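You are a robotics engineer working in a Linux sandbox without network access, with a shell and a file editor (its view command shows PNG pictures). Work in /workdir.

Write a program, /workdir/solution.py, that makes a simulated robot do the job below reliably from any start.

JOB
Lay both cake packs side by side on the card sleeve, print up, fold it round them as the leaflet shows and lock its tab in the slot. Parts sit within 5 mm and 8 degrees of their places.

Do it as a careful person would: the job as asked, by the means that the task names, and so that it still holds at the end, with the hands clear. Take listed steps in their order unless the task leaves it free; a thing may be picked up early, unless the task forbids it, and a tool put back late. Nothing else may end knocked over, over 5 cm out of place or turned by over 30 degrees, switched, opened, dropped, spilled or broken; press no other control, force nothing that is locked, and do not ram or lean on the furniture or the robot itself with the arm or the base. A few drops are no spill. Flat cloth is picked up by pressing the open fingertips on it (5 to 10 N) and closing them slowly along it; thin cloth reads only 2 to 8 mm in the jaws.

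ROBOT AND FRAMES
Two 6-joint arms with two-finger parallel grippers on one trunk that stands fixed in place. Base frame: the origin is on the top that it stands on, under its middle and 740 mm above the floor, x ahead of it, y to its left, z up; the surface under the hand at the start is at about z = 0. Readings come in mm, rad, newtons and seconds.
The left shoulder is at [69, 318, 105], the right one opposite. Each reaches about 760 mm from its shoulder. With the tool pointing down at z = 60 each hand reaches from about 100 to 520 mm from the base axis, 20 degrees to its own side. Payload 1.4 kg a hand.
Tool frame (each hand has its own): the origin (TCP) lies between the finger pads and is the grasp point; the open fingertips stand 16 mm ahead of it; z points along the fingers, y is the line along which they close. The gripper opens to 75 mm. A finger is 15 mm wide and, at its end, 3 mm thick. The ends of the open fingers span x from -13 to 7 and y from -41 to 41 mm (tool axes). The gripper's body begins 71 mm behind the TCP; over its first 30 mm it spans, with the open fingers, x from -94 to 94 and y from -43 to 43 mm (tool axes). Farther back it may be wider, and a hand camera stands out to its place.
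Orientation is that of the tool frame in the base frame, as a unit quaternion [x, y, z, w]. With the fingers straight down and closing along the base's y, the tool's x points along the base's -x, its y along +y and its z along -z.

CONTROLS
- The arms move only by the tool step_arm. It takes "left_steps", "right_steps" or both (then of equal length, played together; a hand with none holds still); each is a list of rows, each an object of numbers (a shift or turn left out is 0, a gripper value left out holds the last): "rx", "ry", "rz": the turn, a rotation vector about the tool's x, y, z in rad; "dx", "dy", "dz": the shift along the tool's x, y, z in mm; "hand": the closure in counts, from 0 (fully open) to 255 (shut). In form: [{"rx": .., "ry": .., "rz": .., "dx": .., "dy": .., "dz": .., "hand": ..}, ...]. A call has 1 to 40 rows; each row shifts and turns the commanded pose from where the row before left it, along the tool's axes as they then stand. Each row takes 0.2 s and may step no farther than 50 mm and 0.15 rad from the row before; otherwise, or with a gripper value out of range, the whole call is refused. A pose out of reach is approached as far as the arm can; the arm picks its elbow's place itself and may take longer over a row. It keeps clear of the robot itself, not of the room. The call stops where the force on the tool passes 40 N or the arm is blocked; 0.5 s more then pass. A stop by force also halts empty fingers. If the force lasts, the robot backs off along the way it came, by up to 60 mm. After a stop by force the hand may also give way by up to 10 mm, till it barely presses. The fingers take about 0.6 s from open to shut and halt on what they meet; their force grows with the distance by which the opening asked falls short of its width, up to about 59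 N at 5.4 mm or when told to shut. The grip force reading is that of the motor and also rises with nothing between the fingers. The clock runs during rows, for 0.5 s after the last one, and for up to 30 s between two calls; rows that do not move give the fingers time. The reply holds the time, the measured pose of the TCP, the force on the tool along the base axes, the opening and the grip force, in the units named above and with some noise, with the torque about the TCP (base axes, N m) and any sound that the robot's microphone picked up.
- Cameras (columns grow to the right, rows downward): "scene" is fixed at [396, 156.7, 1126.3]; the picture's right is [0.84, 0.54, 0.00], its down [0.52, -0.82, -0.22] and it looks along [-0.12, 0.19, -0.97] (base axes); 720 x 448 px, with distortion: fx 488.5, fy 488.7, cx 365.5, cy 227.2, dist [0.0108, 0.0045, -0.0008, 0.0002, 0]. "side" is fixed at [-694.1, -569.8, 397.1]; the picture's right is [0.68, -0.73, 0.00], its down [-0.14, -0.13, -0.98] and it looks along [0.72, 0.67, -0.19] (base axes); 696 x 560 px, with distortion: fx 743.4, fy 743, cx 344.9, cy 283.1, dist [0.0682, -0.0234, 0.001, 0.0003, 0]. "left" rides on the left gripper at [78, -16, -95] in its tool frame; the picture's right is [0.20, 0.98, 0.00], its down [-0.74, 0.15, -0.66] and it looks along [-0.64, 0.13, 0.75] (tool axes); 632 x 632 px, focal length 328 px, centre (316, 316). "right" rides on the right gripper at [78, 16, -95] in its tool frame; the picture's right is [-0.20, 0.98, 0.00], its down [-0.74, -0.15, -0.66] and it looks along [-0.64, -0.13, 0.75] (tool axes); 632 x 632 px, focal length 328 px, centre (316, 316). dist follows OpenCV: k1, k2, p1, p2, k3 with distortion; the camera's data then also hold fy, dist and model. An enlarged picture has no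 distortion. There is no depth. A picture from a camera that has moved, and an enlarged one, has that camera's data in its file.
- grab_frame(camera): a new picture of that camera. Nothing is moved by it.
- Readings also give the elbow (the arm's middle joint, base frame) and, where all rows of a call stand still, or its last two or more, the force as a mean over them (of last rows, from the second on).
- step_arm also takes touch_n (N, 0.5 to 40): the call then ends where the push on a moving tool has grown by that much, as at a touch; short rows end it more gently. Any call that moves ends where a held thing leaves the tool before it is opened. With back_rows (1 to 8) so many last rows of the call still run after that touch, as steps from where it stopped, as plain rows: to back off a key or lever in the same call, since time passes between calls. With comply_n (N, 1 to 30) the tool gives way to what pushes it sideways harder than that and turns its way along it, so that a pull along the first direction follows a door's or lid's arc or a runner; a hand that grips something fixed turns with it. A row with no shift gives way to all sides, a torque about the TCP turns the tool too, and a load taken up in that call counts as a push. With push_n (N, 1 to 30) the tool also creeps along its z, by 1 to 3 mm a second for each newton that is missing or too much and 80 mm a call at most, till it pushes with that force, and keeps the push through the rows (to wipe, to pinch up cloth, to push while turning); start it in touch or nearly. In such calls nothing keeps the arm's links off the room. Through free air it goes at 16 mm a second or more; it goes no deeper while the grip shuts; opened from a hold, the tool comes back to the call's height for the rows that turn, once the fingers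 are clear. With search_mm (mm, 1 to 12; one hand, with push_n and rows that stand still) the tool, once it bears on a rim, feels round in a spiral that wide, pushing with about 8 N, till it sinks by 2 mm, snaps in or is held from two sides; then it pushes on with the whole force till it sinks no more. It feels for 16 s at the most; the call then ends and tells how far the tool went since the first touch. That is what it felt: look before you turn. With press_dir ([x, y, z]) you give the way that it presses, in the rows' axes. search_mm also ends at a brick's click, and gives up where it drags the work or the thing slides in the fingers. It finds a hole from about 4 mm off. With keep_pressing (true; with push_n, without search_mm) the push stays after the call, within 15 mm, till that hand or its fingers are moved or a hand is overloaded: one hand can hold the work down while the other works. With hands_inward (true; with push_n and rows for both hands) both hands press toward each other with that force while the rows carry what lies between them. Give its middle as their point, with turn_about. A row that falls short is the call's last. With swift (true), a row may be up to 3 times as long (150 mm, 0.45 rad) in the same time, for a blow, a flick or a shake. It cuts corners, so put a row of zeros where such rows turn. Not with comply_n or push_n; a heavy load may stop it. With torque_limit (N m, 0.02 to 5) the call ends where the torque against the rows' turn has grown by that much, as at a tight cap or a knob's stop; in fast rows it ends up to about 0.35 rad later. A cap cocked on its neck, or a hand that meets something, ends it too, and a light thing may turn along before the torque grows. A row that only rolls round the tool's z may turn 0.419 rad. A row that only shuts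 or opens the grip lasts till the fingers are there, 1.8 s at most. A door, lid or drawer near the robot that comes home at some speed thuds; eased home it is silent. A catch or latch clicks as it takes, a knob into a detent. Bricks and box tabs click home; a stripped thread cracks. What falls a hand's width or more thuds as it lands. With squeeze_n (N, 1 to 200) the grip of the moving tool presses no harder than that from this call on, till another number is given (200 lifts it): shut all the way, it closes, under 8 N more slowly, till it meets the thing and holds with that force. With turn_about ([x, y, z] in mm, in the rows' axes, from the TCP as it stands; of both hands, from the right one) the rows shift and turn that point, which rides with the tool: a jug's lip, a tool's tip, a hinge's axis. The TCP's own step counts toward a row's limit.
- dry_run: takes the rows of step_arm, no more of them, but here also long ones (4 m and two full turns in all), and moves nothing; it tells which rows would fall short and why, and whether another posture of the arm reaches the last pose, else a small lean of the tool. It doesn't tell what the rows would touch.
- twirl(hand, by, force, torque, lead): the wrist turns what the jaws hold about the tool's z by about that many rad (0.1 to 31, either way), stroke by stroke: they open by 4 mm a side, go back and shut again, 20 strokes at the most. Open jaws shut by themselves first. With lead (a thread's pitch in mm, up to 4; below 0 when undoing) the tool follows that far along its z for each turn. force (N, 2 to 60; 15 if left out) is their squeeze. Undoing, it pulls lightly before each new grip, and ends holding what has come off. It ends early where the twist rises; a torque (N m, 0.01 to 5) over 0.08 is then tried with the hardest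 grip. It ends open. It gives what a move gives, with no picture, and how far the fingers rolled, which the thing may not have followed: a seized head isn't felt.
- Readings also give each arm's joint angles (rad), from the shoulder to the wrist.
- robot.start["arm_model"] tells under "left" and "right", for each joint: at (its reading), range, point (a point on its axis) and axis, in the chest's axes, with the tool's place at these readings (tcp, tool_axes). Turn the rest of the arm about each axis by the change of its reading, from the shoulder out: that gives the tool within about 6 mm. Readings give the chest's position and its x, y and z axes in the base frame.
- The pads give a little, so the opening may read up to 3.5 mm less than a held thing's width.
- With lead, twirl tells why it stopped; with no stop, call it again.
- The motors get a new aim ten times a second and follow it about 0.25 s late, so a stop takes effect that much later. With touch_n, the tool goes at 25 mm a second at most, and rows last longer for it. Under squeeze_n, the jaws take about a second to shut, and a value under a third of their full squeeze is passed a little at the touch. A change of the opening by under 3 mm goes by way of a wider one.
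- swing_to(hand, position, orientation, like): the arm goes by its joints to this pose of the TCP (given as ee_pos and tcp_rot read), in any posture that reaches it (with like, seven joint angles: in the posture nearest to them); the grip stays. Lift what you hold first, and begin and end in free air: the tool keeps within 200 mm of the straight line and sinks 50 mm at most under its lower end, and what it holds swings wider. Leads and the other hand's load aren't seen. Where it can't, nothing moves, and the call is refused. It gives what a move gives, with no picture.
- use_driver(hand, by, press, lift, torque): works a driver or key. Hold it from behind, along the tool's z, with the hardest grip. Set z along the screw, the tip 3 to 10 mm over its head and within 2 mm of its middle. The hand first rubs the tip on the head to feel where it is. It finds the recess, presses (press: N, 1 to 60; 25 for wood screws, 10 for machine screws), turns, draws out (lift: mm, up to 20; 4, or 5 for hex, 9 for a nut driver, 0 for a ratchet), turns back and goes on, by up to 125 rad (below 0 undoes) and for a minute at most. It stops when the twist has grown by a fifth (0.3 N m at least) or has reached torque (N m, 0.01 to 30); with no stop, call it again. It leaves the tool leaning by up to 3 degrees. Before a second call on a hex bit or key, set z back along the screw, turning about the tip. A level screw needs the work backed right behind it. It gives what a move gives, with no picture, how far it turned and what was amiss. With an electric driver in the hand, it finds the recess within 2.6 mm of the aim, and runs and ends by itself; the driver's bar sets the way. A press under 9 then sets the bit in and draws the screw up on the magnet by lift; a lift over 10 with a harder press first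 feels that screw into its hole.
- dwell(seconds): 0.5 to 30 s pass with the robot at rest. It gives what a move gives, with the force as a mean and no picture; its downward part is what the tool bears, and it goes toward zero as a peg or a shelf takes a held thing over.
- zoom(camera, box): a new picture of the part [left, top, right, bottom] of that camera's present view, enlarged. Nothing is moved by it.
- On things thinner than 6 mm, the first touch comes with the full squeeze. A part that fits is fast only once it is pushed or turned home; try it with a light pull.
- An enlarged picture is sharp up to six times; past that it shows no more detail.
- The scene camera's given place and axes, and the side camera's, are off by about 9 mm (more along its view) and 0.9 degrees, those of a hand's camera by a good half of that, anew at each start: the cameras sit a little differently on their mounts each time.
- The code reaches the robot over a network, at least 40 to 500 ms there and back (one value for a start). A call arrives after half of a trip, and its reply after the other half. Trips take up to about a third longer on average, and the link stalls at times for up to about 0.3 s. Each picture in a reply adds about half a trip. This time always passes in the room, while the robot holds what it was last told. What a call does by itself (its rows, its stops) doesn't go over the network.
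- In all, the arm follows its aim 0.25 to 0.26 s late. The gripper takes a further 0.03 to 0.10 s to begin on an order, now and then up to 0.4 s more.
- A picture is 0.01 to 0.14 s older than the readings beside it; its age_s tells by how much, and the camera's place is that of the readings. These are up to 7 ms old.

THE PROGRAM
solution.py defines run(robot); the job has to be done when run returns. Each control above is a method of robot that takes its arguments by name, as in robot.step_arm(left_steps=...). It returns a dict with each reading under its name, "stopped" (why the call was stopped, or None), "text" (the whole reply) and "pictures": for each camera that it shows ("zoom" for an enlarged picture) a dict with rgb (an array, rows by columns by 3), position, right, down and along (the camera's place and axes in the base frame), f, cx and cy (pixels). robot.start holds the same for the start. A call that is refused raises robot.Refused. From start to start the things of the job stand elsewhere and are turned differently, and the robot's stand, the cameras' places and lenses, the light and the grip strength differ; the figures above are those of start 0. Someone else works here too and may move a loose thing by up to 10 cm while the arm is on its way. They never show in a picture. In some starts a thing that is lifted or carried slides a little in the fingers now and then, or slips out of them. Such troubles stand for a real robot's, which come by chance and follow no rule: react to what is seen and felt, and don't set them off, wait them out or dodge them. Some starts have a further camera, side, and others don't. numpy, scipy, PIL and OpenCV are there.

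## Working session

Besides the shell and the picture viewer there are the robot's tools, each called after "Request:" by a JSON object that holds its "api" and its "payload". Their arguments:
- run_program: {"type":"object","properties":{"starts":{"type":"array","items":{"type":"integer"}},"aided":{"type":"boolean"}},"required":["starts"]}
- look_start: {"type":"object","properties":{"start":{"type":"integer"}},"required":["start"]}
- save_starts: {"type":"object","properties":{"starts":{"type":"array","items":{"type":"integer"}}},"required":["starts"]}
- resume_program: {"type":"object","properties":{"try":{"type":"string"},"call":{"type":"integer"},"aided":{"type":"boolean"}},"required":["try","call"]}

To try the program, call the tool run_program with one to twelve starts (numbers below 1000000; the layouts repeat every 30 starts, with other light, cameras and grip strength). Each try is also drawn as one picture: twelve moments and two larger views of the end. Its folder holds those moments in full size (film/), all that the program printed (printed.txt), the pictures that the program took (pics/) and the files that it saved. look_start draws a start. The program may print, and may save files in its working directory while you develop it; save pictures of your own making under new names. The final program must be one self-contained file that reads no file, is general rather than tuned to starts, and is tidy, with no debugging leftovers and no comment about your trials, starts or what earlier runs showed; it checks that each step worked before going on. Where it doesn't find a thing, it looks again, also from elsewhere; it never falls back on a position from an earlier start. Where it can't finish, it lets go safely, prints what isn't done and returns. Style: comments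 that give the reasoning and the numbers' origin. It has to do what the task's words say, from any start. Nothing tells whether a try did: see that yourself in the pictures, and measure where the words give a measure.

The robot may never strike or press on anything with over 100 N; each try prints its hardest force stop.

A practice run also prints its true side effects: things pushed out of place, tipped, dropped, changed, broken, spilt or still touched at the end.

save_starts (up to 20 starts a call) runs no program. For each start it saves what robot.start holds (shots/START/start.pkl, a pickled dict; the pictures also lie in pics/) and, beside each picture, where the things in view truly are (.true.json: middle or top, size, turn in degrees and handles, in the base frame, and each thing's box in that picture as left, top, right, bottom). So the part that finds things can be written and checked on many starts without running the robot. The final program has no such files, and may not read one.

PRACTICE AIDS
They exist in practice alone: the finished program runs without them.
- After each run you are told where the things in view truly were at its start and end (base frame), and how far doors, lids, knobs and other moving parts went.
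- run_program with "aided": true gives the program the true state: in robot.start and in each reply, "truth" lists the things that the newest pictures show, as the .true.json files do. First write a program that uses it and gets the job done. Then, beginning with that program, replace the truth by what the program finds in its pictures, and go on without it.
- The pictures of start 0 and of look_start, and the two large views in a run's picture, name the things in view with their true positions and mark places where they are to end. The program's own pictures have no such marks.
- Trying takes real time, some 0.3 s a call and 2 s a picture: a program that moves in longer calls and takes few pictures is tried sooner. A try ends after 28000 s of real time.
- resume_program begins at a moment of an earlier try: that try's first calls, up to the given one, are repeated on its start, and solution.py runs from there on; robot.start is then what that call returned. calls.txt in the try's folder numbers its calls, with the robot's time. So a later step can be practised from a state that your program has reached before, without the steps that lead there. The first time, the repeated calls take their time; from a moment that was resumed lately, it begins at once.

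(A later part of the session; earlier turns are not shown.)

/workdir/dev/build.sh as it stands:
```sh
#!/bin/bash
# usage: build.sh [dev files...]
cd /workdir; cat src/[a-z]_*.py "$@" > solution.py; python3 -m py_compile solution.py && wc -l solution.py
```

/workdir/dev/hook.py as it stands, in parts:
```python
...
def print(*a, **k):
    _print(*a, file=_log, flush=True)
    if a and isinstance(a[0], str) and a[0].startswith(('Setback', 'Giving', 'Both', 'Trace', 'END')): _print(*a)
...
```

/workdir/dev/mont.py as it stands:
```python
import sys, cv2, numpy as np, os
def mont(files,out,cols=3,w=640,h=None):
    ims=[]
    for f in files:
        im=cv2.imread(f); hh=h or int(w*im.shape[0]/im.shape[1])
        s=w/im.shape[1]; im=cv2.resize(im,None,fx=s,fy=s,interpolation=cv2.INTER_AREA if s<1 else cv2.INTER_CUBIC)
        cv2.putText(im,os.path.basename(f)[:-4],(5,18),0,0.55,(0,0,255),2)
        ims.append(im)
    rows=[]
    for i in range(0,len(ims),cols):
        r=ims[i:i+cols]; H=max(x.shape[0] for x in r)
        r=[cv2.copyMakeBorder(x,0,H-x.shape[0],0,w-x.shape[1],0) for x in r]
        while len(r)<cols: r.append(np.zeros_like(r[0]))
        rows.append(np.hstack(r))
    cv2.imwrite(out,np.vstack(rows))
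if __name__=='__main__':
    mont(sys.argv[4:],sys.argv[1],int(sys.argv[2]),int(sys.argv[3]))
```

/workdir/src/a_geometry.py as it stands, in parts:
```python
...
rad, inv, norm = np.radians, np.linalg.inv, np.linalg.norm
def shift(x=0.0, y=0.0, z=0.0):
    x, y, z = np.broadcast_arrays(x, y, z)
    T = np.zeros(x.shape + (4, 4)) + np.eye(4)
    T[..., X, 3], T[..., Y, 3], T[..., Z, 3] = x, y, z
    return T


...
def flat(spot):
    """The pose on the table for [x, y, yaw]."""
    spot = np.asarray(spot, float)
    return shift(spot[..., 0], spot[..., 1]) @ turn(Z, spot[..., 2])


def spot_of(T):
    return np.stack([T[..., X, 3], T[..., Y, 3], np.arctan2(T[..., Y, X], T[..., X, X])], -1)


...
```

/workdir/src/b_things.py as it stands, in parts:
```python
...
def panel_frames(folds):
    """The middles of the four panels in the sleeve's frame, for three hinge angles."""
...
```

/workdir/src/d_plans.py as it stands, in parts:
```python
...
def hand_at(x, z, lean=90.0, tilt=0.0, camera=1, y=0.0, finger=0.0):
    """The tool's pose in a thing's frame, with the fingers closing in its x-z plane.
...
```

```bash
cd /workdir && grep -n "" runs/034_start29/log.txt | sed -n '/> lock/,$p' | grep -v "travel miss" | cut -c1-250 | head -90
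```

```text
197:160 > lock [464s]
198:160 > snug_packs [464s]
200:161 > press [466s]
201:163 settle 2.0 -> 1.0 in 1
202:164 < press sunk -5.0 B[-30.4  -0.3  43.2] A[44.5 -0.3 43. ] w74.9 miss6.3 F[1.9, 0.7, 5.8]
204:168 see hand [0, 1, 2] ok[0, 1, 2] no[] [109  53  64]/[114  53  64] 0.6s jump[-2.9  1.2 -0.4] B[435 495 122] f[ 0  0 19] P(-17.1,0.4,22/91) P(32.8,-1.0,22/91)
205:        T[420 504 122] f[0, 0, 20] P(-16.6,-0.2,22/91) P(33.1,-1.8,22/91)
206:168 < snug_packs B[-14.9  12.6  75.4] A[58.6 26.8 78.2] w74.9 miss0.7 FNone T[420 504 122] f[0, 0, 20] P(-16.6,-0.2,22/91) P(33.1,-1.8,22/91)
207:168 > crease [479s]
209:173 settle 5.9 -> 0.8 in 3
210:176 settle 1.9 -> 0.9 in 2
211:193 > see_folds [559s]
213:195 see hand [0, 1, 2] ok[0, 1, 2] no[] [66 47 55]/[89 47 63] 0.8s jump[ 7.2  7.5 -0.4] B[443 495 124] f[41 24 66] P(-16.9,3.3,22/88) P(30.0,-0.1,22/88)
214:        T[430 501 122] f[39, 25, 64] P(-16.6,-0.2,22/91) P(33.6,-1.0,22/91)
215:195 < see_folds B[29.2 55.3 85.2] A[ 61.9  -0.8 122.6] w74.9 miss2.2 FNone T[430 501 122] f[39, 25, 64] P(-16.6,-0.2,22/91) P(33.6,-1.0,22/91)
216:195 < crease B[29.2 55.3 85.2] A[ 61.9  -0.8 122.6] w74.9 miss2.2 FNone T[430 501 122] f[39, 25, 64] P(-16.6,-0.2,22/91) P(33.6,-1.0,22/91)
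218:199 settle 3.8 -> 1.4 in 1
219:206 settle 1.9 -> 1.5 in 2
220:206 dbg ready B[-49.   -0.2  36.9] A[-6.1 -0.4 58.8] w48.2 miss1.5 F[0.4, 0.2, 0.7] T[430 501 122] f[82, 89, 86] P(-17.5,0.3,22/90) P(32.2,-1.3,22/90)
221:207 dbg (6, 0) B[-49.1  -0.4  32.8] A[-6.1 -0.5 54.6] w48.2 miss3.2 F[-0.2, -1.1, 0.4] T[430 501 122] f[82, 92, 83] P(-16.6,-0.2,22/90) P(33.1,-1.8,22/90)
222:208 dbg (12, 0) B[-49.5  -0.5  28.3] A[-6.6 -0.6 50.1] w48.2 miss4.7 F[0.7, 0.1, 1.3] T[430 501 122] f[82, 96, 78] P(-15.8,-0.7,22/90) P(34.5,-1.5,22/90)
223:209 dbg (18, 0) B[-49.2  -0.7  25.1] A[-6.4 -0.8 47.3] w48.2 miss7.6 F[-1.7, -1.5, 3.4] T[430 502 122] f[82, 98, 76] P(-15.3,0.1,22/90) P(34.5,-1.5,22/90)
224:210 dbg (19, 2) B[-45.9  -2.4  25.5] A[-5.4 -2.  48.1] w46.4 miss9.5 F[0.0, -0.7, 2.0] T[427 508 123] f[88, 91, 80] P(-18.0,-0.2,22/90) P(32.2,-1.8,22/90)
225:211 dbg (19, 4) B[-44.1  -3.5  25.5] A[-6.1 -3.1 48.2] w44.3 miss9.9 F[-0.4, 1.2, 1.5] T[427 510 123] f[89, 91, 82] P(-16.6,0.1,22/90) P(34.7,-3.5,22/90)
226:212 dbg (20, 6) B[-42.6  -3.6  25.2] A[-6.6 -3.2 47.9] w42.5 miss10.5 F[0.5, -0.4, 1.2] T[427 510 123] f[87, 92, 83] P(-16.6,0.1,22/90) P(34.7,-3.5,22/90)
227:213 dbg (21, 8) B[-40.7  -3.6  24.5] A[-7.4 -3.1 47.2] w40.3 miss10.8 F[-1.5, 0.1, 2.0] T[427 511 123] f[83, 97, 80] P(-16.1,0.9,22/90) P(34.7,-3.5,22/90)
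228:215 > see_folds [625s]
230:217 see hand [0, 1, 2] ok[0, 1, 2] no[] [81 54 49]/[98 54 49] 0.7s jump[-8.   2.   0.4] B[442 498 122] f[51 58 71] P(-15.3,0.9,22/90) P(34.8,-2.7,22/90)
231:        T[427 511 123] f[53, 57, 70] P(-16.1,0.9,22/90) P(34.7,-3.5,22/90)
232:217 < see_folds B[-30.5  31.1 131.2] A[ 33.4  18.  167.8] w74.9 miss1.6 FNone T[427 511 123] f[53, 57, 70] P(-16.1,0.9,22/90) P(34.7,-3.5,22/90)
233:Setback: the tab did not lock
234:217 > let_go [633s]
235:218 < let_go B[-30.5  31.1 131.1] A[ 33.4  18.  167.8] w74.9 miss1.6 F[1.2, 1.1, 1.1] T[427 511 123] f[53, 57, 70] P(-16.1,0.9,22/90) P(34.7,-3.5,22/90)
237:220 see hand [0, 1, 2] ok[0, 1, 2] no[] [78 55 46]/[106  55  46] 0.4s jump[-0.4 -0.   0.5] B[441 498 122] f[52 58 71] P(-15.2,0.8,22/90) P(34.9,-2.8,22/90)
238:        T[427 511 123] f[53, 57, 70] P(-16.1,0.9,22/90) P(34.7,-3.5,22/90)
239:220 > lock [638s]
240:220 > snug_packs [638s]
241:220 < snug_packs B[-25.   25.8 130.4] A[ 38.7  13.4 167.9] w74.9 miss1.7 FNone T[427 511 123] f[53, 57, 70] P(-16.1,0.9,22/90) P(34.7,-3.5,22/90)
242:220 > crease [638s]
243:220 < crease B[-25.   25.8 130.4] A[ 38.7  13.4 167.9] w74.9 miss1.7 FNone T[427 511 123] f[53, 57, 70] P(-16.1,0.9,22/90) P(34.7,-3.5,22/90)
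245:224 settle 3.3 -> 1.7 in 1
246:229 settle 0.5 -> 0.5 in 0
247:229 dbg ready B[-48.5   0.2  36.2] A[-5.1  0.  58.1] w48.6 miss0.5 F[-0.2, 0.0, 0.0] T[427 510 123] f[81, 91, 76] P(-15.3,0.4,22/90) P(34.7,-3.5,22/90)
248:230 dbg (6, 0) B[-49.    0.2  30.8] A[-5.6  0.1 52.7] w48.6 miss1.4 F[-0.8, -1.1, -0.1] T[427 510 123] f[81, 95, 72] P(-15.3,0.4,22/90) P(34.7,-3.5,22/90)
249:231 dbg (12, 0) B[-48.5   0.3  26.5] A[-5.1  0.2 48.4] w48.6 miss2.8 F[1.1, -1.1, 1.7] T[427 511 123] f[81, 98, 68] P(-15.3,0.4,22/90) P(34.7,-3.5,22/90)
250:232 dbg (18, 0) B[-48.4  -0.4  23.9] A[-5.1 -0.4 45.9] w48.6 miss6.2 F[-0.9, -0.2, 2.1] T[427 511 123] f[82, 98, 67] P(-15.3,0.4,22/90) P(34.7,-3.5,22/90)
251:233 dbg (19, 2) B[-46.1  -2.4  24.3] A[-5.4 -2.2 46.5] w46.4 miss8.0 F[-0.8, 0.6, 1.6] T[426 514 123] f[84, 96, 68] P(-15.8,-0.5,22/90) P(34.2,-4.3,22/90)
252:234 dbg (19, 4) B[-44.7  -3.5  24.3] A[-6.7 -3.3 46.3] w43.9 miss8.3 F[-0.5, 0.4, 0.7] T[426 516 122] f[83, 97, 67] P(-15.3,0.1,22/90) P(34.2,-3.7,22/90)
253:235 dbg (20, 6) B[-42.6  -4.1  23.8] A[-6.4 -3.6 46.6] w42.8 miss9.4 F[-0.6, -0.4, 1.2] T[425 518 122] f[86, 95, 71] P(-15.3,0.1,22/90) P(34.2,-3.7,22/90)
254:236 dbg (21, 8) B[-41.2  -4.6  24.4] A[-8.1 -4.2 46.1] w39.6 miss10.7 F[-1.0, -0.6, 1.5] T[425 518 122] f[83, 98, 69] P(-15.8,-0.7,22/90) P(34.2,-3.7,22/90)
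255:238 > see_folds [681s]
257:240 see hand [0, 1, 2] ok[0, 1, 2] no[] [80 63 49]/[113  63  49] 1.3s jump[-11.4   5.   -0.3] B[441 504 121] f[53 59 71] P(-15.1,0.9,22/90) P(34.8,-2.6,22/90)
258:        T[425 518 122] f[53, 59, 68] P(-15.3,0.1,22/90) P(34.2,-3.7,22/90)
259:240 < see_folds B[-39.6  48.8 135.5] A[ 21.7  22.6 169.6] w74.9 miss2.9 FNone T[425 518 122] f[53, 59, 68] P(-15.3,0.1,22/90) P(34.2,-3.7,22/90)
260:Setback: the tab did not lock
261:240 > let_go [688s]
262:241 < let_go B[-39.7  48.8 135.3] A[ 21.6  22.6 169.4] w74.9 miss2.6 F[0.1, -0.3, -0.3] T[425 518 122] f[53, 59, 68] P(-15.3,0.1,22/90) P(34.2,-3.7,22/90)
264:243 see hand [0, 1, 2] ok[0, 1, 2] no[] [80 62 49]/[113  62  49] 0.4s jump[-0.   0.1  0.4] B[441 505 121] f[53 59 71] P(-15.2,0.9,22/90) P(34.7,-2.7,22/90)
265:        T[425 518 122] f[53, 59, 68] P(-15.3,0.1,22/90) P(34.2,-3.7,22/90)
266:243 > lock [694s]
267:243 > snug_packs [694s]
268:243 < snug_packs B[-35.2  44.  132.5] A[ 25.8  17.8 167.2] w74.9 miss2.8 FNone T[425 518 122] f[53, 59, 68] P(-15.3,0.1,22/90) P(34.2,-3.7,22/90)
269:243 > crease [694s]
270:243 < crease B[-35.2  44.  132.5] A[ 25.8  17.8 167.2] w74.9 miss2.8 FNone T[425 518 122] f[53, 59, 68] P(-15.3,0.1,22/90) P(34.2,-3.7,22/90)
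272:247 settle 2.6 -> 2.0 in 1
273:253 settle 2.0 -> 0.9 in 1
274:253 dbg ready B[-48.5  -0.5  36.3] A[-5.6 -0.4 58.3] w48.2 miss0.9 F[-0.1, 0.4, 0.4] T[425 518 122] f[79, 93, 73] P(-15.3,0.1,22/90) P(34.2,-3.7,22/90)
275:254 dbg (6, 0) B[-48.7   0.   29.3] A[-5.9  0.  51.3] w48.2 miss1.1 F[2.7, -0.6, 1.0] T[425 518 122] f[80, 98, 70] P(-15.3,0.1,22/90) P(34.2,-3.7,22/90)
276:255 dbg (12, 0) B[-48.9  -0.5  26.1] A[-6.  -0.4 48.1] w48.2 miss2.5 F[-0.2, 0.3, 1.8] T[425 518 122] f[81, 98, 65] P(-15.3,0.1,22/90) P(34.2,-3.7,22/90)
277:256 dbg (18, 0) B[-49.   -0.7  23.7] A[-6.1 -0.5 45.8] w48.2 miss6.0 F[-2.4, -0.9, 3.0] T[425 519 122] f[82, 98, 64] P(-16.1,0.6,22/90) P(34.2,-3.7,22/90)
278:257 dbg (19, 2) B[-45.3  -2.8  23.7] A[-4.8 -2.3 46.5] w46.4 miss8.1 F[-0.7, -0.1, 1.8] T[426 521 122] f[83, 97, 69] P(-15.3,0.1,22/90) P(34.8,-2.9,22/90)
279:258 dbg (19, 4) B[-43.9  -3.6  24. ] A[-5.6 -3.  46.8] w44.6 miss8.4 F[-0.4, -0.1, 1.1] T[425 523 122] f[84, 97, 71] P(-15.3,0.1,22/90) P(34.8,-2.9,22/90)
280:259 dbg (20, 6) B[-43.6  -3.9  23.9] A[-7.6 -3.3 46.5] w42.5 miss9.2 F[-0.8, -0.6, 1.7] T[425 523 122] f[83, 97, 72] P(-15.3,0.1,22/90) P(34.8,-2.9,22/90)
281:260 dbg (21, 8) B[-40.   -4.6  23.5] A[-6.7 -4.1 46.3] w40.3 miss10.4 F[2.7, 0.6, 1.7] T[422 529 122] f[82, 98, 70] P(-16.1,0.6,22/90) P(34.2,-3.7,22/90)
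282:262 > see_folds [738s]
284:264 see hand [0, 1, 2] ok[0, 1, 2] no[] [81 53 46]/[105  53  46] 0.8s jump[-14.7   4.4   0.6] B[439 512 121] f[51 61 72] P(-15.0,1.1,22/90) P(34.9,-2.1,22/90)
285:        T[422 529 122] f[53, 60, 70] P(-16.1,0.6,22/90) P(34.2,-3.7,22/90)
286:264 < see_folds B[-42.3  35.4 140.2] A[ 24.6  23.9 171.8] w74.9 miss3.0 FNone T[422 529 122] f[53, 60, 70] P(-16.1,0.6,22/90) P(34.2,-3.7,22/90)
287:Setback: the tab did not lock
288:264 > let_go [744s]
289:265 < let_go B[-42.5  35.4 140.5] A[ 24.5  23.9 171.9] w74.9 miss3.2 F[-0.8, -0.5, -0.3] T[422 529 122] f[53, 60, 70] P(-16.1,0.6,22/90) P(34.2,-3.7,22/90)
291:267 see hand [0, 1, 2] ok[0, 1, 2] no[] [80 57 44]/[111  57  44] 0.4s jump[-0.6  0.1  0.5] B[438 513 121] f[52 60 72] P(-15.1,1.0,22/90) P(34.9,-2.3,22/90)
292:        T[422 529 122] f[53, 60, 70] P(-16.1,0.6,22/90) P(34.2,-3.7,22/90)
293:267 > lock [749s]
294:267 > snug_packs [749s]
295:267 < snug_packs B[-34.2  28.9 135.6] A[ 32.1  18.  168.7] w74.9 miss3.0 FNone T[422 529 122] f[53, 60, 70] P(-16.1,0.6,22/90) P(34.2,-3.7,22/90)
296:267 > crease [749s]
297:267 < crease B[-34.2  28.9 135.6] A[ 32.1  18.  168.7] w74.9 miss3.0 FNone T[422 529 122] f[53, 60, 70] P(-16.1,0.6,22/90) P(34.2,-3.7,22/90)
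299:272 settle 2.8 -> 1.0 in 2
300:279 settle 2.4 -> 1.4 in 2
```

```bash
cd /workdir && cat runs/030_start29/printed.txt | cut -c1-260 | tail -50; ls runs/030_start29 runs/030_start29/pics runs/029_start29/pics; cat dev/e22.py | head -80
```

```text
 t 304.6 w 46.4 lag [0.  0.1 0. ] sleeve [383.0, 519.0, 1.0] 133.0 t0 tip [-27.7   0.2  36.2] F [-0.8 -0.8  1.3] top=97.1 tab=80.1 sid=82.3 P[35, -5, 22]90/0 P[-15, 0, 22]90/0 []
 t 304.6 w 46.4 lag [0.  0.1 0. ] [383.0, 519.0, 1.0] 133.0 t0 B[-48.   -0.1  24.9] A[-7.5  0.4 47.5] F [-0.8 -0.8  1.3] top=97.1 tab=80.1 sid=82.3 P[35, -5, 22]90/0 P[-15, 0, 22]90/0 []
press t 305.9 w 46.8 lag [-0.8  1.   7.5] [383.0, 520.0, 1.0] 133.0 t0 B[-47.4   0.1  23.3] A[-6.7  0.4 46.4] F [-0.2  2.   5. ] top=97.2 tab=80.0 sid=82.2 P[35, -5, 22]90/0 P[-15, 0, 22]90/0 []
2 t 307.5 w 45.0 lag [-0.5  1.5  7.4] [383.0, 521.0, 1.0] 133.0 t0 B[-46.7  -0.2  22.8] A[-8.2  0.2 46.2] F [-0.3  0.4  3.7] top=96.4 tab=83.9 sid=83.4 P[35, -5, 22]90/0 P[-15, 0, 22]90/0 ['heard: click']
4 t 309.1 w 42.1 lag [-0.2  3.2  7.1] [381.0, 525.0, 1.0] 133.0 t0 B[-47.8  -0.6  22.6] A[-12.8  -0.1  45.9] F [0.4 1.8 3.3] top=96.4 tab=83.9 sid=83.4 P[34, -6, 22]90/0 P[-16, 0, 22]90/0 []
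6 t 310.7 w 40.3 lag [-0.8  4.3  7.3] [377.0, 531.0, 1.0] 132.0 t0 B[-52.4  -0.8  22.7] A[-19.7   0.4  46.2] F [ 0.6 -0.3  3. ] top=96.5 tab=83.9 sid=83.4 P[34, -5, 22]90/0 P[-16, -1, 22]90/0 []
8 t 312.3 w 38.9 lag [-1.8  5.7  6.7] [377.0, 531.0, 1.0] 132.0 t0 B[-49.5  -0.9  22. ] A[-18.7   0.3  45.8] F [ 0.5 -0.9  2.5] top=96.5 tab=83.9 sid=83.4 P[34, -5, 22]90/0 P[-16, -1, 22]90/0 []
10 t 313.9 w 36.7 lag [-2.1  5.9  6.9] [375.0, 535.0, 1.0] 132.0 t0 B[-51.9   0.4  22.3] A[-23.8   1.5  45.9] F [1.  0.5 3. ] top=96.5 tab=83.9 sid=83.4 P[34, -5, 22]90/0 P[-16, -1, 22]90/0 []
more t 315.5 w 36.7 lag [-2.1  5.8 10.6] [375.0, 535.0, 1.0] 132.0 t0 B[-51.7   0.2  21. ] A[-23.9   1.3  44.9] F [0.7 1.1 4.7] top=96.5 tab=83.9 sid=83.4 P[34, -5, 22]90/0 P[-16, -1, 22]90/0 []
rel t 317.7 w 64.4 lag [-3.3  3.2 -5. ] [375.0, 535.0, 1.0] 132.0 t0 B[-76.1   4.4  15.6] A[-20.5   4.7  48. ] F [-0.2 -0.4  0.1] top=96.5 tab=83.9 sid=83.3 P[34, -5, 22]90/0 P[-16, 0, 22]90/0 []
off t 321.0 w 64.4 lag [-1.4  1.6 -7.8] [375.0, 535.0, 1.0] 132.0 t0 B[-103.5    3.6   89.7] A[-43.4   4.1 112.9] F [-0.9 -1.   0.4] top=96.5 tab=83.9 sid=83.3 P[34, -5, 22]90/0 P[-16, 0, 22]90/0 []
runs/029_start29/pics:
220_left.json
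220_left.png
229_left.json
229_left.png
232_side.json
232_side.png
233_zoom.json
233_zoom.png

runs/030_start29:
calls.txt
film
film.png
pics
printed.txt
solution.py

runs/030_start29/pics:
236_left.json
236_left.png
238_left.json
238_left.png
241_side.json
241_side.png
242_zoom.json
242_zoom.png
def run(robot):
    a=TArm(robot,'left');a.send([{}]);a.tell();a.S0=a.S;tell2(a)
    A,B=tipsAB(a);w=AB(A[::2],B[::2],y=A[1]);A=(A[0],A[2]-9);B=(B[0],B[2]-9)
    w=glide(a,w,AB(A,B));tell2(a,'press')
    for dx in (2,4,6,8,10):
        w=glide(a,w,AB((A[0]-dx*.5,A[1]),(B[0]+dx*.7,B[1])),astep=3);tell2(a,dx)
    robot.grab_frame(camera='left')
    w=glide(a,w,(w[0],w[1]-5,*w[2:]));tell2(a,'more')
    robot.grab_frame(camera='left')
    w=glide(a,w,(A[0],52,w[2]-10,65,30,1,0));tell2(a,'rel')
    w=glide(a,w,(-28,120,110,65,30,1,0));tell2(a,'off')
    look(robot,a)
```

View /workdir/runs/029_start29/pics/229_left.png

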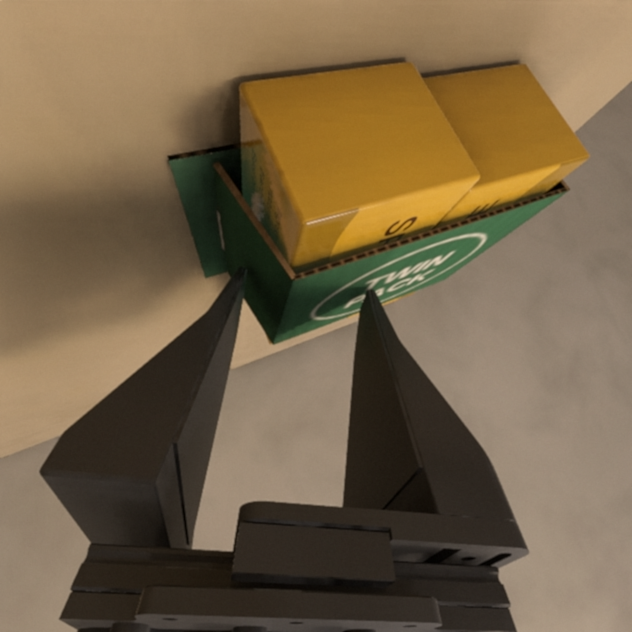

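View /workdir/runs/029_start29/pics/220_left.png

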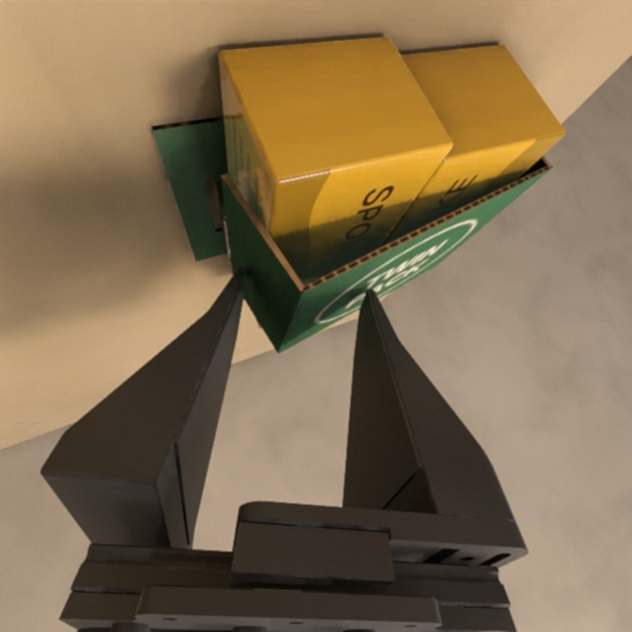

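View /workdir/runs/030_start29/pics/242_zoom.png

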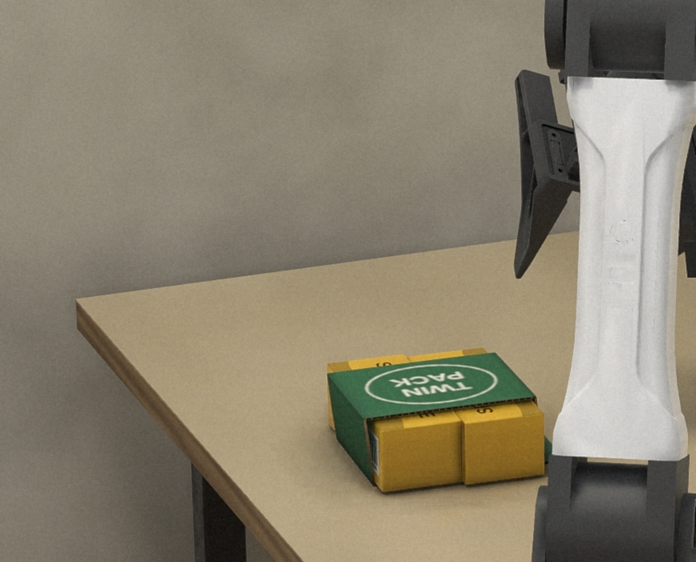

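```bash
cd /workdir && ls runs/034_start29 | head -100 | tr '\n' ' '; ls runs/034_start29/pics | grep png | tr '\n' ' '; ls view | tr '\n' ' '; head -30 runs/034_start29/calls.txt | cut -c1-200
```

```text
calls.txt film film.png lag.pkl log.txt ov002.jpg ov004.jpg ov006.jpg ov008.jpg ov010.jpg ov012.jpg ov018.jpg ov029.jpg ov031.jpg ov037.jpg ov039.jpg ov047.jpg ov050.jpg ov056.jpg ov058.jpg ov064.jpg ov066.jpg ov072.jpg ov074.jpg ov081.jpg ov083.jpg ov092.jpg ov094.jpg ov102.jpg ov104.jpg ov112.jpg ov114.jpg ov121.jpg ov123.jpg ov130.jpg ov140.jpg ov142.jpg ov148.jpg ov160.jpg ov168.jpg ov195.jpg ov217.jpg ov220.jpg ov240.jpg ov243.jpg ov264.jpg ov267.jpg ov290.jpg ov293.jpg ov314.jpg ov317.jpg ov339.jpg pics printed.txt see002.pkl see004.pkl see006.pkl see008.pkl see010.pkl see012.pkl see018.pkl see029.pkl see031.pkl see037.pkl see039.pkl see047.pkl see050.pkl see056.pkl see058.pkl see064.pkl see066.pkl see072.pkl see074.pkl see081.pkl see083.pkl see092.pkl see094.pkl see102.pkl see104.pkl see112.pkl see114.pkl see121.pkl see123.pkl see130.pkl see140.pkl see142.pkl see148.pkl see160.pkl see168.pkl see195.pkl see217.pkl see220.pkl see240.pkl see243.pkl see264.pkl see267.pkl see290.pkl see293.pkl see314.pkl see317.pkl 000_left.png 000_right.png 000_scene.png 000_side.png 003_scene.png 006_left.png 009_left.png 012_left.png 015_left.png 018_left.png 026_left.png 039_left.png 042_left.png 049_left.png 052_left.png 062_left.png 066_left.png 074_left.png 076_left.png 084_left.png 086_left.png 094_left.png 096_left.png 104_left.png 106_left.png 116_left.png 119_left.png 128_left.png 130_left.png 139_left.png 141_left.png 149_left.png 151_left.png 159_left.png 170_left.png 172_left.png 179_left.png 192_left.png 201_left.png 230_left.png 254_left.png 257_left.png 279_left.png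 282_left.png 305_left.png 308_left.png 332_left.png 335_left.png 358_left.png 361_left.png 384_left.png a.jpg a.png b.jpg or0.jpg or1.jpg or2.jpg ov0.jpg ov1.jpg ov2.jpg t0.png t1.png t2.png t3.png t4.png t5.png 1 5.1 s step_arm
2 5.5 s grab_frame
3 13.6 s step_arm
4 14.0 s grab_frame
5 20.2 s step_arm
6 20.6 s grab_frame
7 25.6 s step_arm
8 26.0 s grab_frame
9 31.1 s step_arm
10 31.5 s grab_frame
11 43.3 s step_arm
12 43.7 s grab_frame
13 45.2 s step_arm
14 46.9 s step_arm
15 50.0 s step_arm
16 51.6 s step_arm
17 60.1 s step_arm
18 60.5 s grab_frame
19 62.2 s step_arm
20 63.4 s step_arm
21 64.4 s step_arm
22 65.9 s step_arm
23 67.0 s step_arm
24 68.0 s step_arm
25 69.1 s step_arm
26 70.5 s step_arm
27 72.0 s step_arm
28 74.1 s step_arm
29 74.5 s grab_frame
30 85.0 s step_arm
```

```bash
cd /workdir && python3 dev/mont.py view/a.jpg 3 520 runs/034_start29/pics/{254,230,201,151,009,012}_left.png
```

```text
(no output)
```

View /workdir/view/a.jpg

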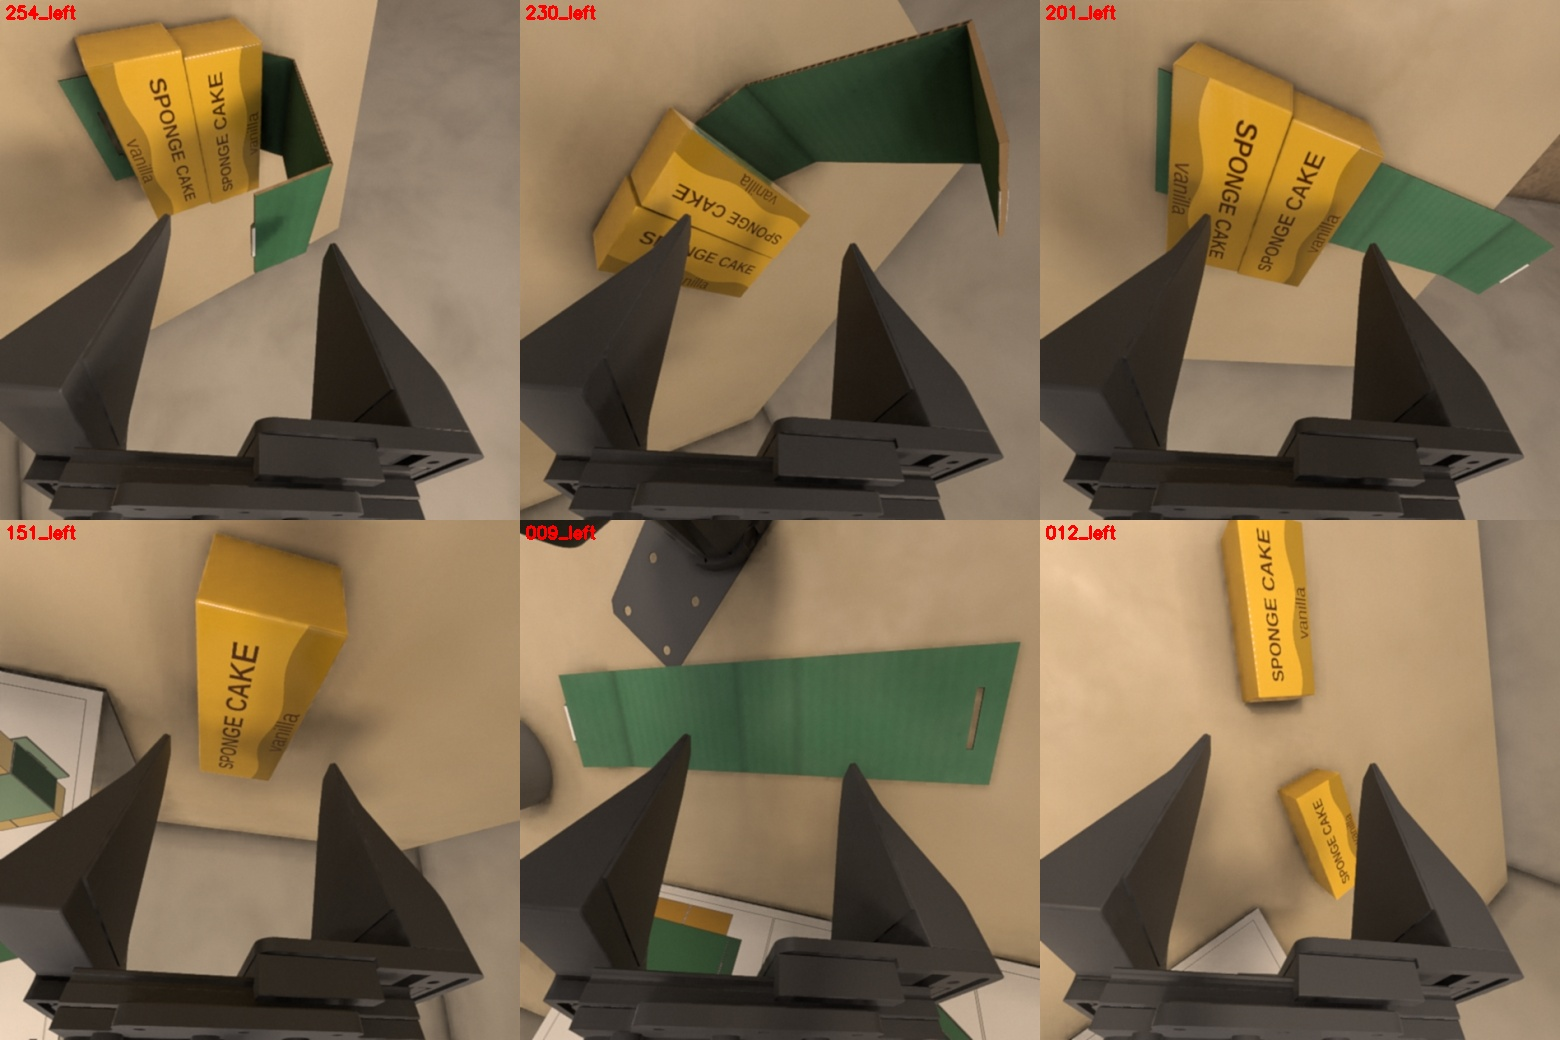

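```bash
cd /workdir && grep -n "plan \|room leaflet" runs/034_start29/log.txt | tail -3 | cut -c1-200; cat > dev/e23.py <<'EOF'

np.set_printoptions(precision=1, suppress=True, linewidth=220)
def tip_of(r):
    T={t['name']:t for t in r.get('truth') or []}
    f=np.array([T['card sleeve '+k]['now'] for k in ('side wall','top panel','tab wall')])
    P=panel_frames(rad(f))[3]; tip=(P@shift(20.5))[[0,2],3]; h=(P@shift(-20.5))[[0,2],3]
    S=flat(np.r_[T['card sleeve']['centre'][:2],rad(T['card sleeve']['yaw'])])
    pk=[spot_of(inv(S)@flat(np.r_[t['centre'][:2],0]))[:2] for t in r['truth'] if t['name']=='cake pack']
    return f"f{f} hinge{h} tip{tip} S{T['card sleeve']['centre'][:2]} {pk} F{r['left_contact_force']} w{r['left_grip_width']} p{r['left_ee_pos']} {'CLICK' if 'click' in r['text'] else ''}"
def run(robot):
    R=hand_at(0,0,117,30,CAM)[:3,:3]
    def rows(*ds): return [dict(zip(('dx','dy','dz'),(R.T@np.array(d,float)).tolist())) for d in ds]
    def go(tag,*ds):
        r=robot.step_arm(left_steps=rows(*ds)); print(tag,tip_of(r)); return 'click' in r['text']
    go('start',(0,0,0))
    for i in range(12):
        c=go(f'{i} land',*[(0,0,-5)]*3)
        c=c or go(f'{i} press',*[(0,0,-4)]*2)
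        if c: break
        go(f'{i} up',*[(0,0,23/3)]*3,(0.8,0,0))
CAM=1
EOF
python3 - <<'EOF'
import numpy as np
# which side is the base on?
S=np.array([430,501]);y=np.radians(122);d=np.array([60,300])-S
print(-np.sin(y)*d[0]+np.cos(y)*d[1])
EOF
dev/build.sh dev/e23.py
```

```text
137:plan [437.1 495.8] 126.0 -> [434.2 491.2] 118.0 room [10.7 36.6] cam 1.0 len 43 aside []
149:plan [436.9 494. ] 124.0 -> [434.  490.6] 118.0 room [16.4 36.7] cam 1.0 len 40 aside []
161:plan [435. 493.] 121.0 -> [434.2 491.1] 118.0 room [26.5 36.6] cam 1.0 len 9 aside []
420.2915676887518
1815 solution.py
```

Request:
{"api": "resume_program", "payload": {"try": "034_start29", "call": 206, "aided": true}}

```text
start 29: the program ran to its end; ended at 496 s after 37 calls; force stops 0; side effects: sleeve top is still touched; picture: runs/035_start29/film.png
truly, at the start (base frame, mm): card sleeve middle [228.0, 286.0, 1.0], turned -135.0 degrees; cake pack middle [390.0, 533.0, 20.0], turned 119.0 degrees; cake pack middle [517.0, 381.0, 20.0], turned 135.0 degrees; twin pack leaflet middle [391.0, 76.0, 133.0], turned -137.0 degrees; card sleeve side wall middle [170.0, 228.0, 1.0], turned to -0.0 degrees (shut 90.0, open 0.0)
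truly, at the end (base frame, mm): card sleeve middle [434.0, 526.0, 1.0], turned 121.0 degrees; cake pack middle [443.0, 513.0, 22.0], turned 31.0 degrees; cake pack middle [418.0, 557.0, 22.0], turned -149.0 degrees; card sleeve tab wall middle [459.0, 486.0, 31.0], turned to 69.4 degrees (shut 90.0, open 0.0); card sleeve top panel middle [427.0, 539.0, 47.0], turned to 96.5 degrees (shut 90.0, open 0.0); card sleeve side wall middle [401.0, 581.0, 22.0], turned to 80.1 degrees (shut 90.0, open 0.0); twin pack leaflet middle [391.0, 76.0, 133.0], turned -137.0 degrees
truly, parts that move: card sleeve side wall turns from 90 (shut) to 0 (open) degrees: -0 at the start, -0 to 92.7 on the way, 80.1 at the end; card sleeve top panel turns from 90 (shut) to 0 (open) degrees: -0 at the start, -0.1 to 98.3 on the way, 96.5 at the end; card sleeve tab wall turns from 90 (shut) to 0 (open) degrees: 20 at the start, 19.9 to 139.2 on the way, 69.4 at the end
 tip[-55.2   7.2] S[432.0, 518.0] [array([-15.8,  -0.7]), array([34.8, -2.9])] F[-0.8, 0.0, 2.4] w48.2 p[437.9, 481.3, 63.9] 
7 press f[82.3 98.2 68.3] hinge[-40.6  43.3] tip[-55.4   5. ] S[433.0, 519.0] [array([-15.3,   0.1]), array([34.8, -2.9])] F[-0.5, -2.7, 4.8] w48.2 p[438.9, 482.3, 61.8] 
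7 up f[79.  97.1 71.4] hinge[-37.8  51.1] tip[-53.5  13.2] S[433.0, 519.0] [array([-15.3,   0.1]), array([35.3, -2. ])] F[0.5, -0.7, -0.7] w48.2 p[435.7, 481.3, 68.7] 
8 land f[82.3 98.2 68.3] hinge[-40.6  43.3] tip[-55.4   5. ] S[433.0, 520.0] [array([-15.3,   0.1]), array([33.9, -2.3])] F[-0.1, -0.2, 1.4] w48.2 p[438.5, 482.2, 62.6] 
8 press f[82.3 98.2 68.2] hinge[-40.6  43.3] tip[-55.4   5.1] S[434.0, 521.0] [array([-15.3,   0.1]), array([34.5, -1.5])] F[-2.2, -1.6, 5.0] w48.2 p[438.8, 483.6, 61.5] 
8 up f[78.5 97.2 71.8] hinge[-37.4  51.7] tip[-53.1  13.9] S[434.0, 521.0] [array([-15.3,   0.1]), array([34.5, -1.5])] F[0.5, 0.3, 0.4] w48.2 p[434.8, 482.5, 69.2] 
9 land f[80.9 97.9 68.4] hinge[-39.5  46.3] tip[-55.4   8.5] S[434.0, 521.0] [array([-15.3,   0.1]), array([35.3, -2. ])] F[0.6, -0.2, 1.8] w48.2 p[437.5, 483.1, 64.6] 
9 press f[82.3 98.3 67.3] hinge[-40.6  43.1] tip[-56.    5.1] S[434.0, 522.0] [array([-14.4,  -0.4]), array([34.8, -2.9])] F[0.3, -1.2, 5.0] w48.2 p[438.6, 484.2, 61.8] 
9 up f[78.7 97.1 69.6] hinge[-37.6  51.6] tip[-54.6  14.3] S[434.0, 523.0] [array([-15.3,   0.1]), array([34.5, -1.5])] F[-0.4, -0.9, 0.5] w48.2 p[434.1, 482.8, 70.5] 
10 land f[82.2 98.3 65.4] hinge[-40.5  43.3] tip[-57.2   5.8] S[434.0, 523.0] [array([-15.3,   0.1]), array([35.3, -2. ])] F[0.3, -1.0, 0.6] w48.2 p[438.2, 484.0, 62.9] 
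10 press f[82.5 98.3 65.8] hinge[-40.7  42.7] tip[-57.    5.1] S[435.0, 525.0] [array([-15.3,   0.1]), array([35.3, -2. ])] F[-1.7, -1.3, 4.4] w48.2 p[438.6, 485.7, 61.5] 
10 up f[79.8 96.8 69.8] hinge[-38.5  50.3] tip[-54.9  12.7] S[434.0, 525.0] [array([-15.8,  -0.7]), array([34.8, -2.9])] F[0.1, 0.2, -0.3] w48.2 p[433.5, 483.5, 68.3] 
11 land f[82.1 98.2 66.6] hinge[-40.4  43.6] tip[-56.5   5.9] S[434.0, 525.0] [array([-15.8,  -0.7]), array([34.8, -2.9])] F[2.4, -1.2, 1.4] w48.2 p[436.8, 485.3, 63.2] 
11 press f[82.5 98.2 66.5] hinge[-40.7  42.9] tip[-56.6   5.1] S[435.0, 526.0] [array([-15.3,   0.1]), array([35.3, -2. ])] F[0.1, -2.4, 4.5] w48.2 p[437.0, 485.5, 61.7] 
11 up f[80.1 96.5 69.4] hinge[-38.7  50.3] tip[-55.4  12.8] S[434.0, 526.0] [array([-15.8,  -1. ]), array([34.8, -2.3])] F[-1.0, -0.4, -0.5] w48.2 p[432.6, 483.2, 68.5]
```

```bash
cd /workdir && ls runs | tail -3 && cut -c1-200 runs/035_start29/printed.txt | sed 's/array//g'
```

```text
033_start5
034_start29
035_start29
start f[82.1 89.4 85.9] hinge[-39.2  60. ] tip[-48.2  20. ] S[430.0, 501.0] [([-17.5,   0.3]), ([33.1, -1.8])] F[0.8, -0.1, -0.5] w48.2 p[442.2, 472.9, 75.0] 
0 land f[82.7 96.9 76.5] hinge[-40.9  45. ] tip[-50.7   5.2] S[430.0, 502.0] [([-15.3,   0.1]), ([34.5, -1.5])] F[-1.7, -0.2, 1.9] w48.2 p[443.3, 473.7, 64.1] 
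0 press f[82.7 96.9 76.5] hinge[-40.9  45. ] tip[-50.7   5.2] S[430.0, 503.0] [([-15.8,  -0.7]), ([33.9, -2.3])] F[-1.1, -1.9, 2.7] w48.2 p[444.0, 474.8, 63.2] 
0 up f[81.4 95.7 79.7] hinge[-39.7  49.5] tip[-49.1   9.6] S[430.0, 503.0] [([-15.8,  -0.7]), ([34.5, -1.5])] F[0.5, -0.1, -0.9] w48.2 p[440.7, 474.0, 68.9] 
1 land f[82.1 97.4 76.9] hinge[-40.4  45.1] tip[-50.    5.3] S[430.0, 504.0] [([-15.3,   0.1]), ([34.5, -1.5])] F[0.0, -1.4, 2.1] w48.2 p[441.9, 475.0, 64.1] 
1 press f[82.1 97.5 76.8] hinge[-40.4  44.9] tip[-50.    5.1] S[431.0, 505.0] [([-14.4,  -0.4]), ([35.3, -2. ])] F[-0.8, -1.3, 4.0] w48.2 p[442.7, 476.3, 63.2] 
1 up f[80.6 95.7 80.2] hinge[-39.1  50.9] tip[-48.6  11. ] S[430.0, 505.0] [([-14.9,  -1.3]), ([34.8, -2.9])] F[1.6, -0.9, 0.4] w48.2 p[439.1, 475.5, 69.6] 
2 land f[81.8 97.3 75.6] hinge[-40.2  45.8] tip[-51.    6.3] S[430.0, 507.0] [([-15.8,  -0.7]), ([33.9, -2.3])] F[-1.3, -0.4, 0.6] w48.2 p[441.8, 476.2, 64.5] 
2 press f[82.1 97.7 74.8] hinge[-40.4  44.6] tip[-51.3   5. ] S[431.0, 508.0] [([-15.3,   0.1]), ([34.5, -1.5])] F[0.7, -1.8, 5.1] w48.2 p[442.3, 477.3, 62.8] 
2 up f[79.7 95.4 78.9] hinge[-38.2  53. ] tip[-49.5  13.6] S[430.0, 508.0] [([-15.8,  -0.7]), ([33.9, -2.3])] F[-1.7, -0.3, -0.8] w48.2 p[438.0, 476.1, 70.0] 
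3 land f[81.1 97.3 74.1] hinge[-39.6  47.1] tip[-51.9   8. ] S[431.0, 509.0] [([-15.3,   0.1]), ([34.5, -1.5])] F[-0.9, -1.3, 1.0] w48.2 p[441.6, 477.1, 65.3] 
3 press f[82.1 97.9 72.1] hinge[-40.4  44.2] tip[-53.    5.2] S[431.0, 510.0] [([-15.3,   0.1]), ([34.5, -1.5])] F[-0.8, -1.2, 4.3] w48.2 p[442.1, 478.1, 62.5] 
3 up f[79.4 96.1 76.7] hinge[-38.1  52.2] tip[-50.6  13.2] S[431.0, 510.0] [([-15.3,   0.1]), ([34.5, -1.5])] F[1.0, -0.7, -0.1] w48.2 p[437.6, 476.2, 69.5] 
4 land f[81.2 97.6 72.4] hinge[-39.7  46.3] tip[-52.9   7.5] S[431.0, 510.0] [([-14.4,  -0.4]), ([35.3, -2. ])] F[0.9, -1.2, 1.6] w48.2 p[440.2, 477.6, 64.8] 
4 press f[82.2 98.  70.7] hinge[-40.5  43.8] tip[-53.9   5.1] S[431.0, 512.0] [([-15.8,  -0.7]), ([34.8, -2.9])] F[-0.1, -1.3, 5.0] w48.2 p[441.3, 479.1, 62.2] 
4 up f[78.2 96.3 75.6] hinge[-37.   53.9] tip[-50.9  15.4] S[431.0, 512.0] [([-15.3,   0.1]), ([34.8, -2.9])] F[0.1, -0.4, -0.1] w48.2 p[436.2, 478.0, 70.9] 
5 land f[80.9 97.8 70.4] hinge[-39.5  46.5] tip[-54.1   8.2] S[431.0, 514.0] [([-15.8,  -0.7]), ([33.9, -2.3])] F[0.4, -1.3, 2.2] w48.2 p[440.2, 479.8, 64.8] 
5 press f[82.2 98.2 68.9] hinge[-40.5  43.5] tip[-55.    5.1] S[432.0, 515.0] [([-14.4,  -0.4]), ([35.3, -2. ])] F[-0.7, -2.8, 4.9] w48.2 p[440.8, 480.8, 62.4] 
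5 up f[79.5 97.  73.6] hinge[-38.3  50.4] tip[-52.2  11.8] S[432.0, 515.0] [([-15.3,   0.1]), ([35.3, -2. ])] F[0.4, 0.4, 1.0] w48.2 p[436.1, 479.5, 68.4] 
6 land f[80.7 97.9 69.8] hinge[-39.3  46.6] tip[-54.4   8.5] S[432.0, 516.0] [([-15.3,   0.1]), ([34.5, -1.5])] F[-1.3, -0.3, 1.0] w48.2 p[438.1, 480.0, 65.0] 
6 press f[82.3 98.2 68.6] hinge[-40.6  43.3] tip[-55.2   5. ] S[432.0, 517.0] [([-15.8,  -0.7]), ([34.8, -2.9])] F[-0.3, -2.1, 4.8] w48.2 p[439.5, 481.4, 62.1] 
6 up f[79.1 96.2 73.1] hinge[-37.8  52.6] tip[-52.9  14.5] S[432.0, 517.0] [([-15.8,  -0.7]), ([34.8, -2.9])] F[0.5, -0.3, -1.1] w48.2 p[435.2, 479.9, 69.9] 
7 land f[81.5 97.9 68.7] hinge[-39.9  45.2] tip[-55.2   7.2] S[432.0, 518.0] [([-15.8,  -0.7]), ([34.8, -2.9])] F[-0.8, 0.0, 2.4] w48.2 p[437.9, 481.3, 63.9] 
7 press f[82.3 98.2 68.3] hinge[-40.6  43.3] tip[-55.4   5. ] S[433.0, 519.0] [([-15.3,   0.1]), ([34.8, -2.9])] F[-0.5, -2.7, 4.8] w48.2 p[438.9, 482.3, 61.8] 
7 up f[79.  97.1 71.4] hinge[-37.8  51.1] tip[-53.5  13.2] S[433.0, 519.0] [([-15.3,   0.1]), ([35.3, -2. ])] F[0.5, -0.7, -0.7] w48.2 p[435.7, 481.3, 68.7] 
8 land f[82.3 98.2 68.3] hinge[-40.6  43.3] tip[-55.4   5. ] S[433.0, 520.0] [([-15.3,   0.1]), ([33.9, -2.3])] F[-0.1, -0.2, 1.4] w48.2 p[438.5, 482.2, 62.6] 
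8 press f[82.3 98.2 68.2] hinge[-40.6  43.3] tip[-55.4   5.1] S[434.0, 521.0] [([-15.3,   0.1]), ([34.5, -1.5])] F[-2.2, -1.6, 5.0] w48.2 p[438.8, 483.6, 61.5] 
8 up f[78.5 97.2 71.8] hinge[-37.4  51.7] tip[-53.1  13.9] S[434.0, 521.0] [([-15.3,   0.1]), ([34.5, -1.5])] F[0.5, 0.3, 0.4] w48.2 p[434.8, 482.5, 69.2] 
9 land f[80.9 97.9 68.4] hinge[-39.5  46.3] tip[-55.4   8.5] S[434.0, 521.0] [([-15.3,   0.1]), ([35.3, -2. ])] F[0.6, -0.2, 1.8] w48.2 p[437.5, 483.1, 64.6] 
9 press f[82.3 98.3 67.3] hinge[-40.6  43.1] tip[-56.    5.1] S[434.0, 522.0] [([-14.4,  -0.4]), ([34.8, -2.9])] F[0.3, -1.2, 5.0] w48.2 p[438.6, 484.2, 61.8] 
9 up f[78.7 97.1 69.6] hinge[-37.6  51.6] tip[-54.6  14.3] S[434.0, 523.0] [([-15.3,   0.1]), ([34.5, -1.5])] F[-0.4, -0.9, 0.5] w48.2 p[434.1, 482.8, 70.5] 
10 land f[82.2 98.3 65.4] hinge[-40.5  43.3] tip[-57.2   5.8] S[434.0, 523.0] [([-15.3,   0.1]), ([35.3, -2. ])] F[0.3, -1.0, 0.6] w48.2 p[438.2, 484.0, 62.9] 
10 press f[82.5 98.3 65.8] hinge[-40.7  42.7] tip[-57.    5.1] S[435.0, 525.0] [([-15.3,   0.1]), ([35.3, -2. ])] F[-1.7, -1.3, 4.4] w48.2 p[438.6, 485.7, 61.5] 
10 up f[79.8 96.8 69.8] hinge[-38.5  50.3] tip[-54.9  12.7] S[434.0, 525.0] [([-15.8,  -0.7]), ([34.8, -2.9])] F[0.1, 0.2, -0.3] w48.2 p[433.5, 483.5, 68.3] 
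11 land f[82.1 98.2 66.6] hinge[-40.4  43.6] tip[-56.5   5.9] S[434.0, 525.0] [([-15.8,  -0.7]), ([34.8, -2.9])] F[2.4, -1.2, 1.4] w48.2 p[436.8, 485.3, 63.2] 
11 press f[82.5 98.2 66.5] hinge[-40.7  42.9] tip[-56.6   5.1] S[435.0, 526.0] [([-15.3,   0.1]), ([35.3, -2. ])] F[0.1, -2.4, 4.5] w48.2 p[437.0, 485.5, 61.7] 
11 up f[80.1 96.5 69.4] hinge[-38.7  50.3] tip[-55.4  12.8] S[434.0, 526.0] [([-15.8,  -1. ]), ([34.8, -2.3])] F[-1.0, -0.4, -0.5] w48.2 p[432.6, 483.2, 68.5] 
```

```bash
cd /workdir && python3 - <<'EOF'
import cv2,numpy as np
o=[]
for n in (220,229):
    im=cv2.imread(f'runs/029_start29/pics/{n}_left.png')[110:360,140:340]
    o.append(cv2.resize(np.clip(im*1.4,0,255).astype('B'),None,fx=4,fy=4,interpolation=cv2.INTER_CUBIC))
cv2.imwrite('view/a.jpg',np.hstack(o))
EOF
cat dev/replay.py
```

```text
import pickle,glob,sys,time,os
for f in sorted(glob.glob('/workdir/src/[a-z]_*.py')): exec(open(f).read())
np.set_printoptions(precision=2,suppress=True,linewidth=200)
def load(fn):
    d=pickle.load(open(fn,'rb'));B=Belief.__new__(Belief);B.__dict__.update(d['B'])
    p=Picture.__new__(Picture);p.__dict__.update(d['p']);p.rgb=p.rgb.astype(np.float32)
    p.blind=np.unpackbits(d['blind'])[:p.rgb.shape[0]*p.rgb.shape[1]].reshape(p.rgb.shape[:2])>0
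    C=B.camera(p)
    cells=grid(range(-200,300,12),range(-300,300,12)) if p.mount is None else C[:2,3]+grid(range(-400,400,12),range(-400,400,12))
    p.sort_colours(C,on_table(cells))
    return B,p,d
```

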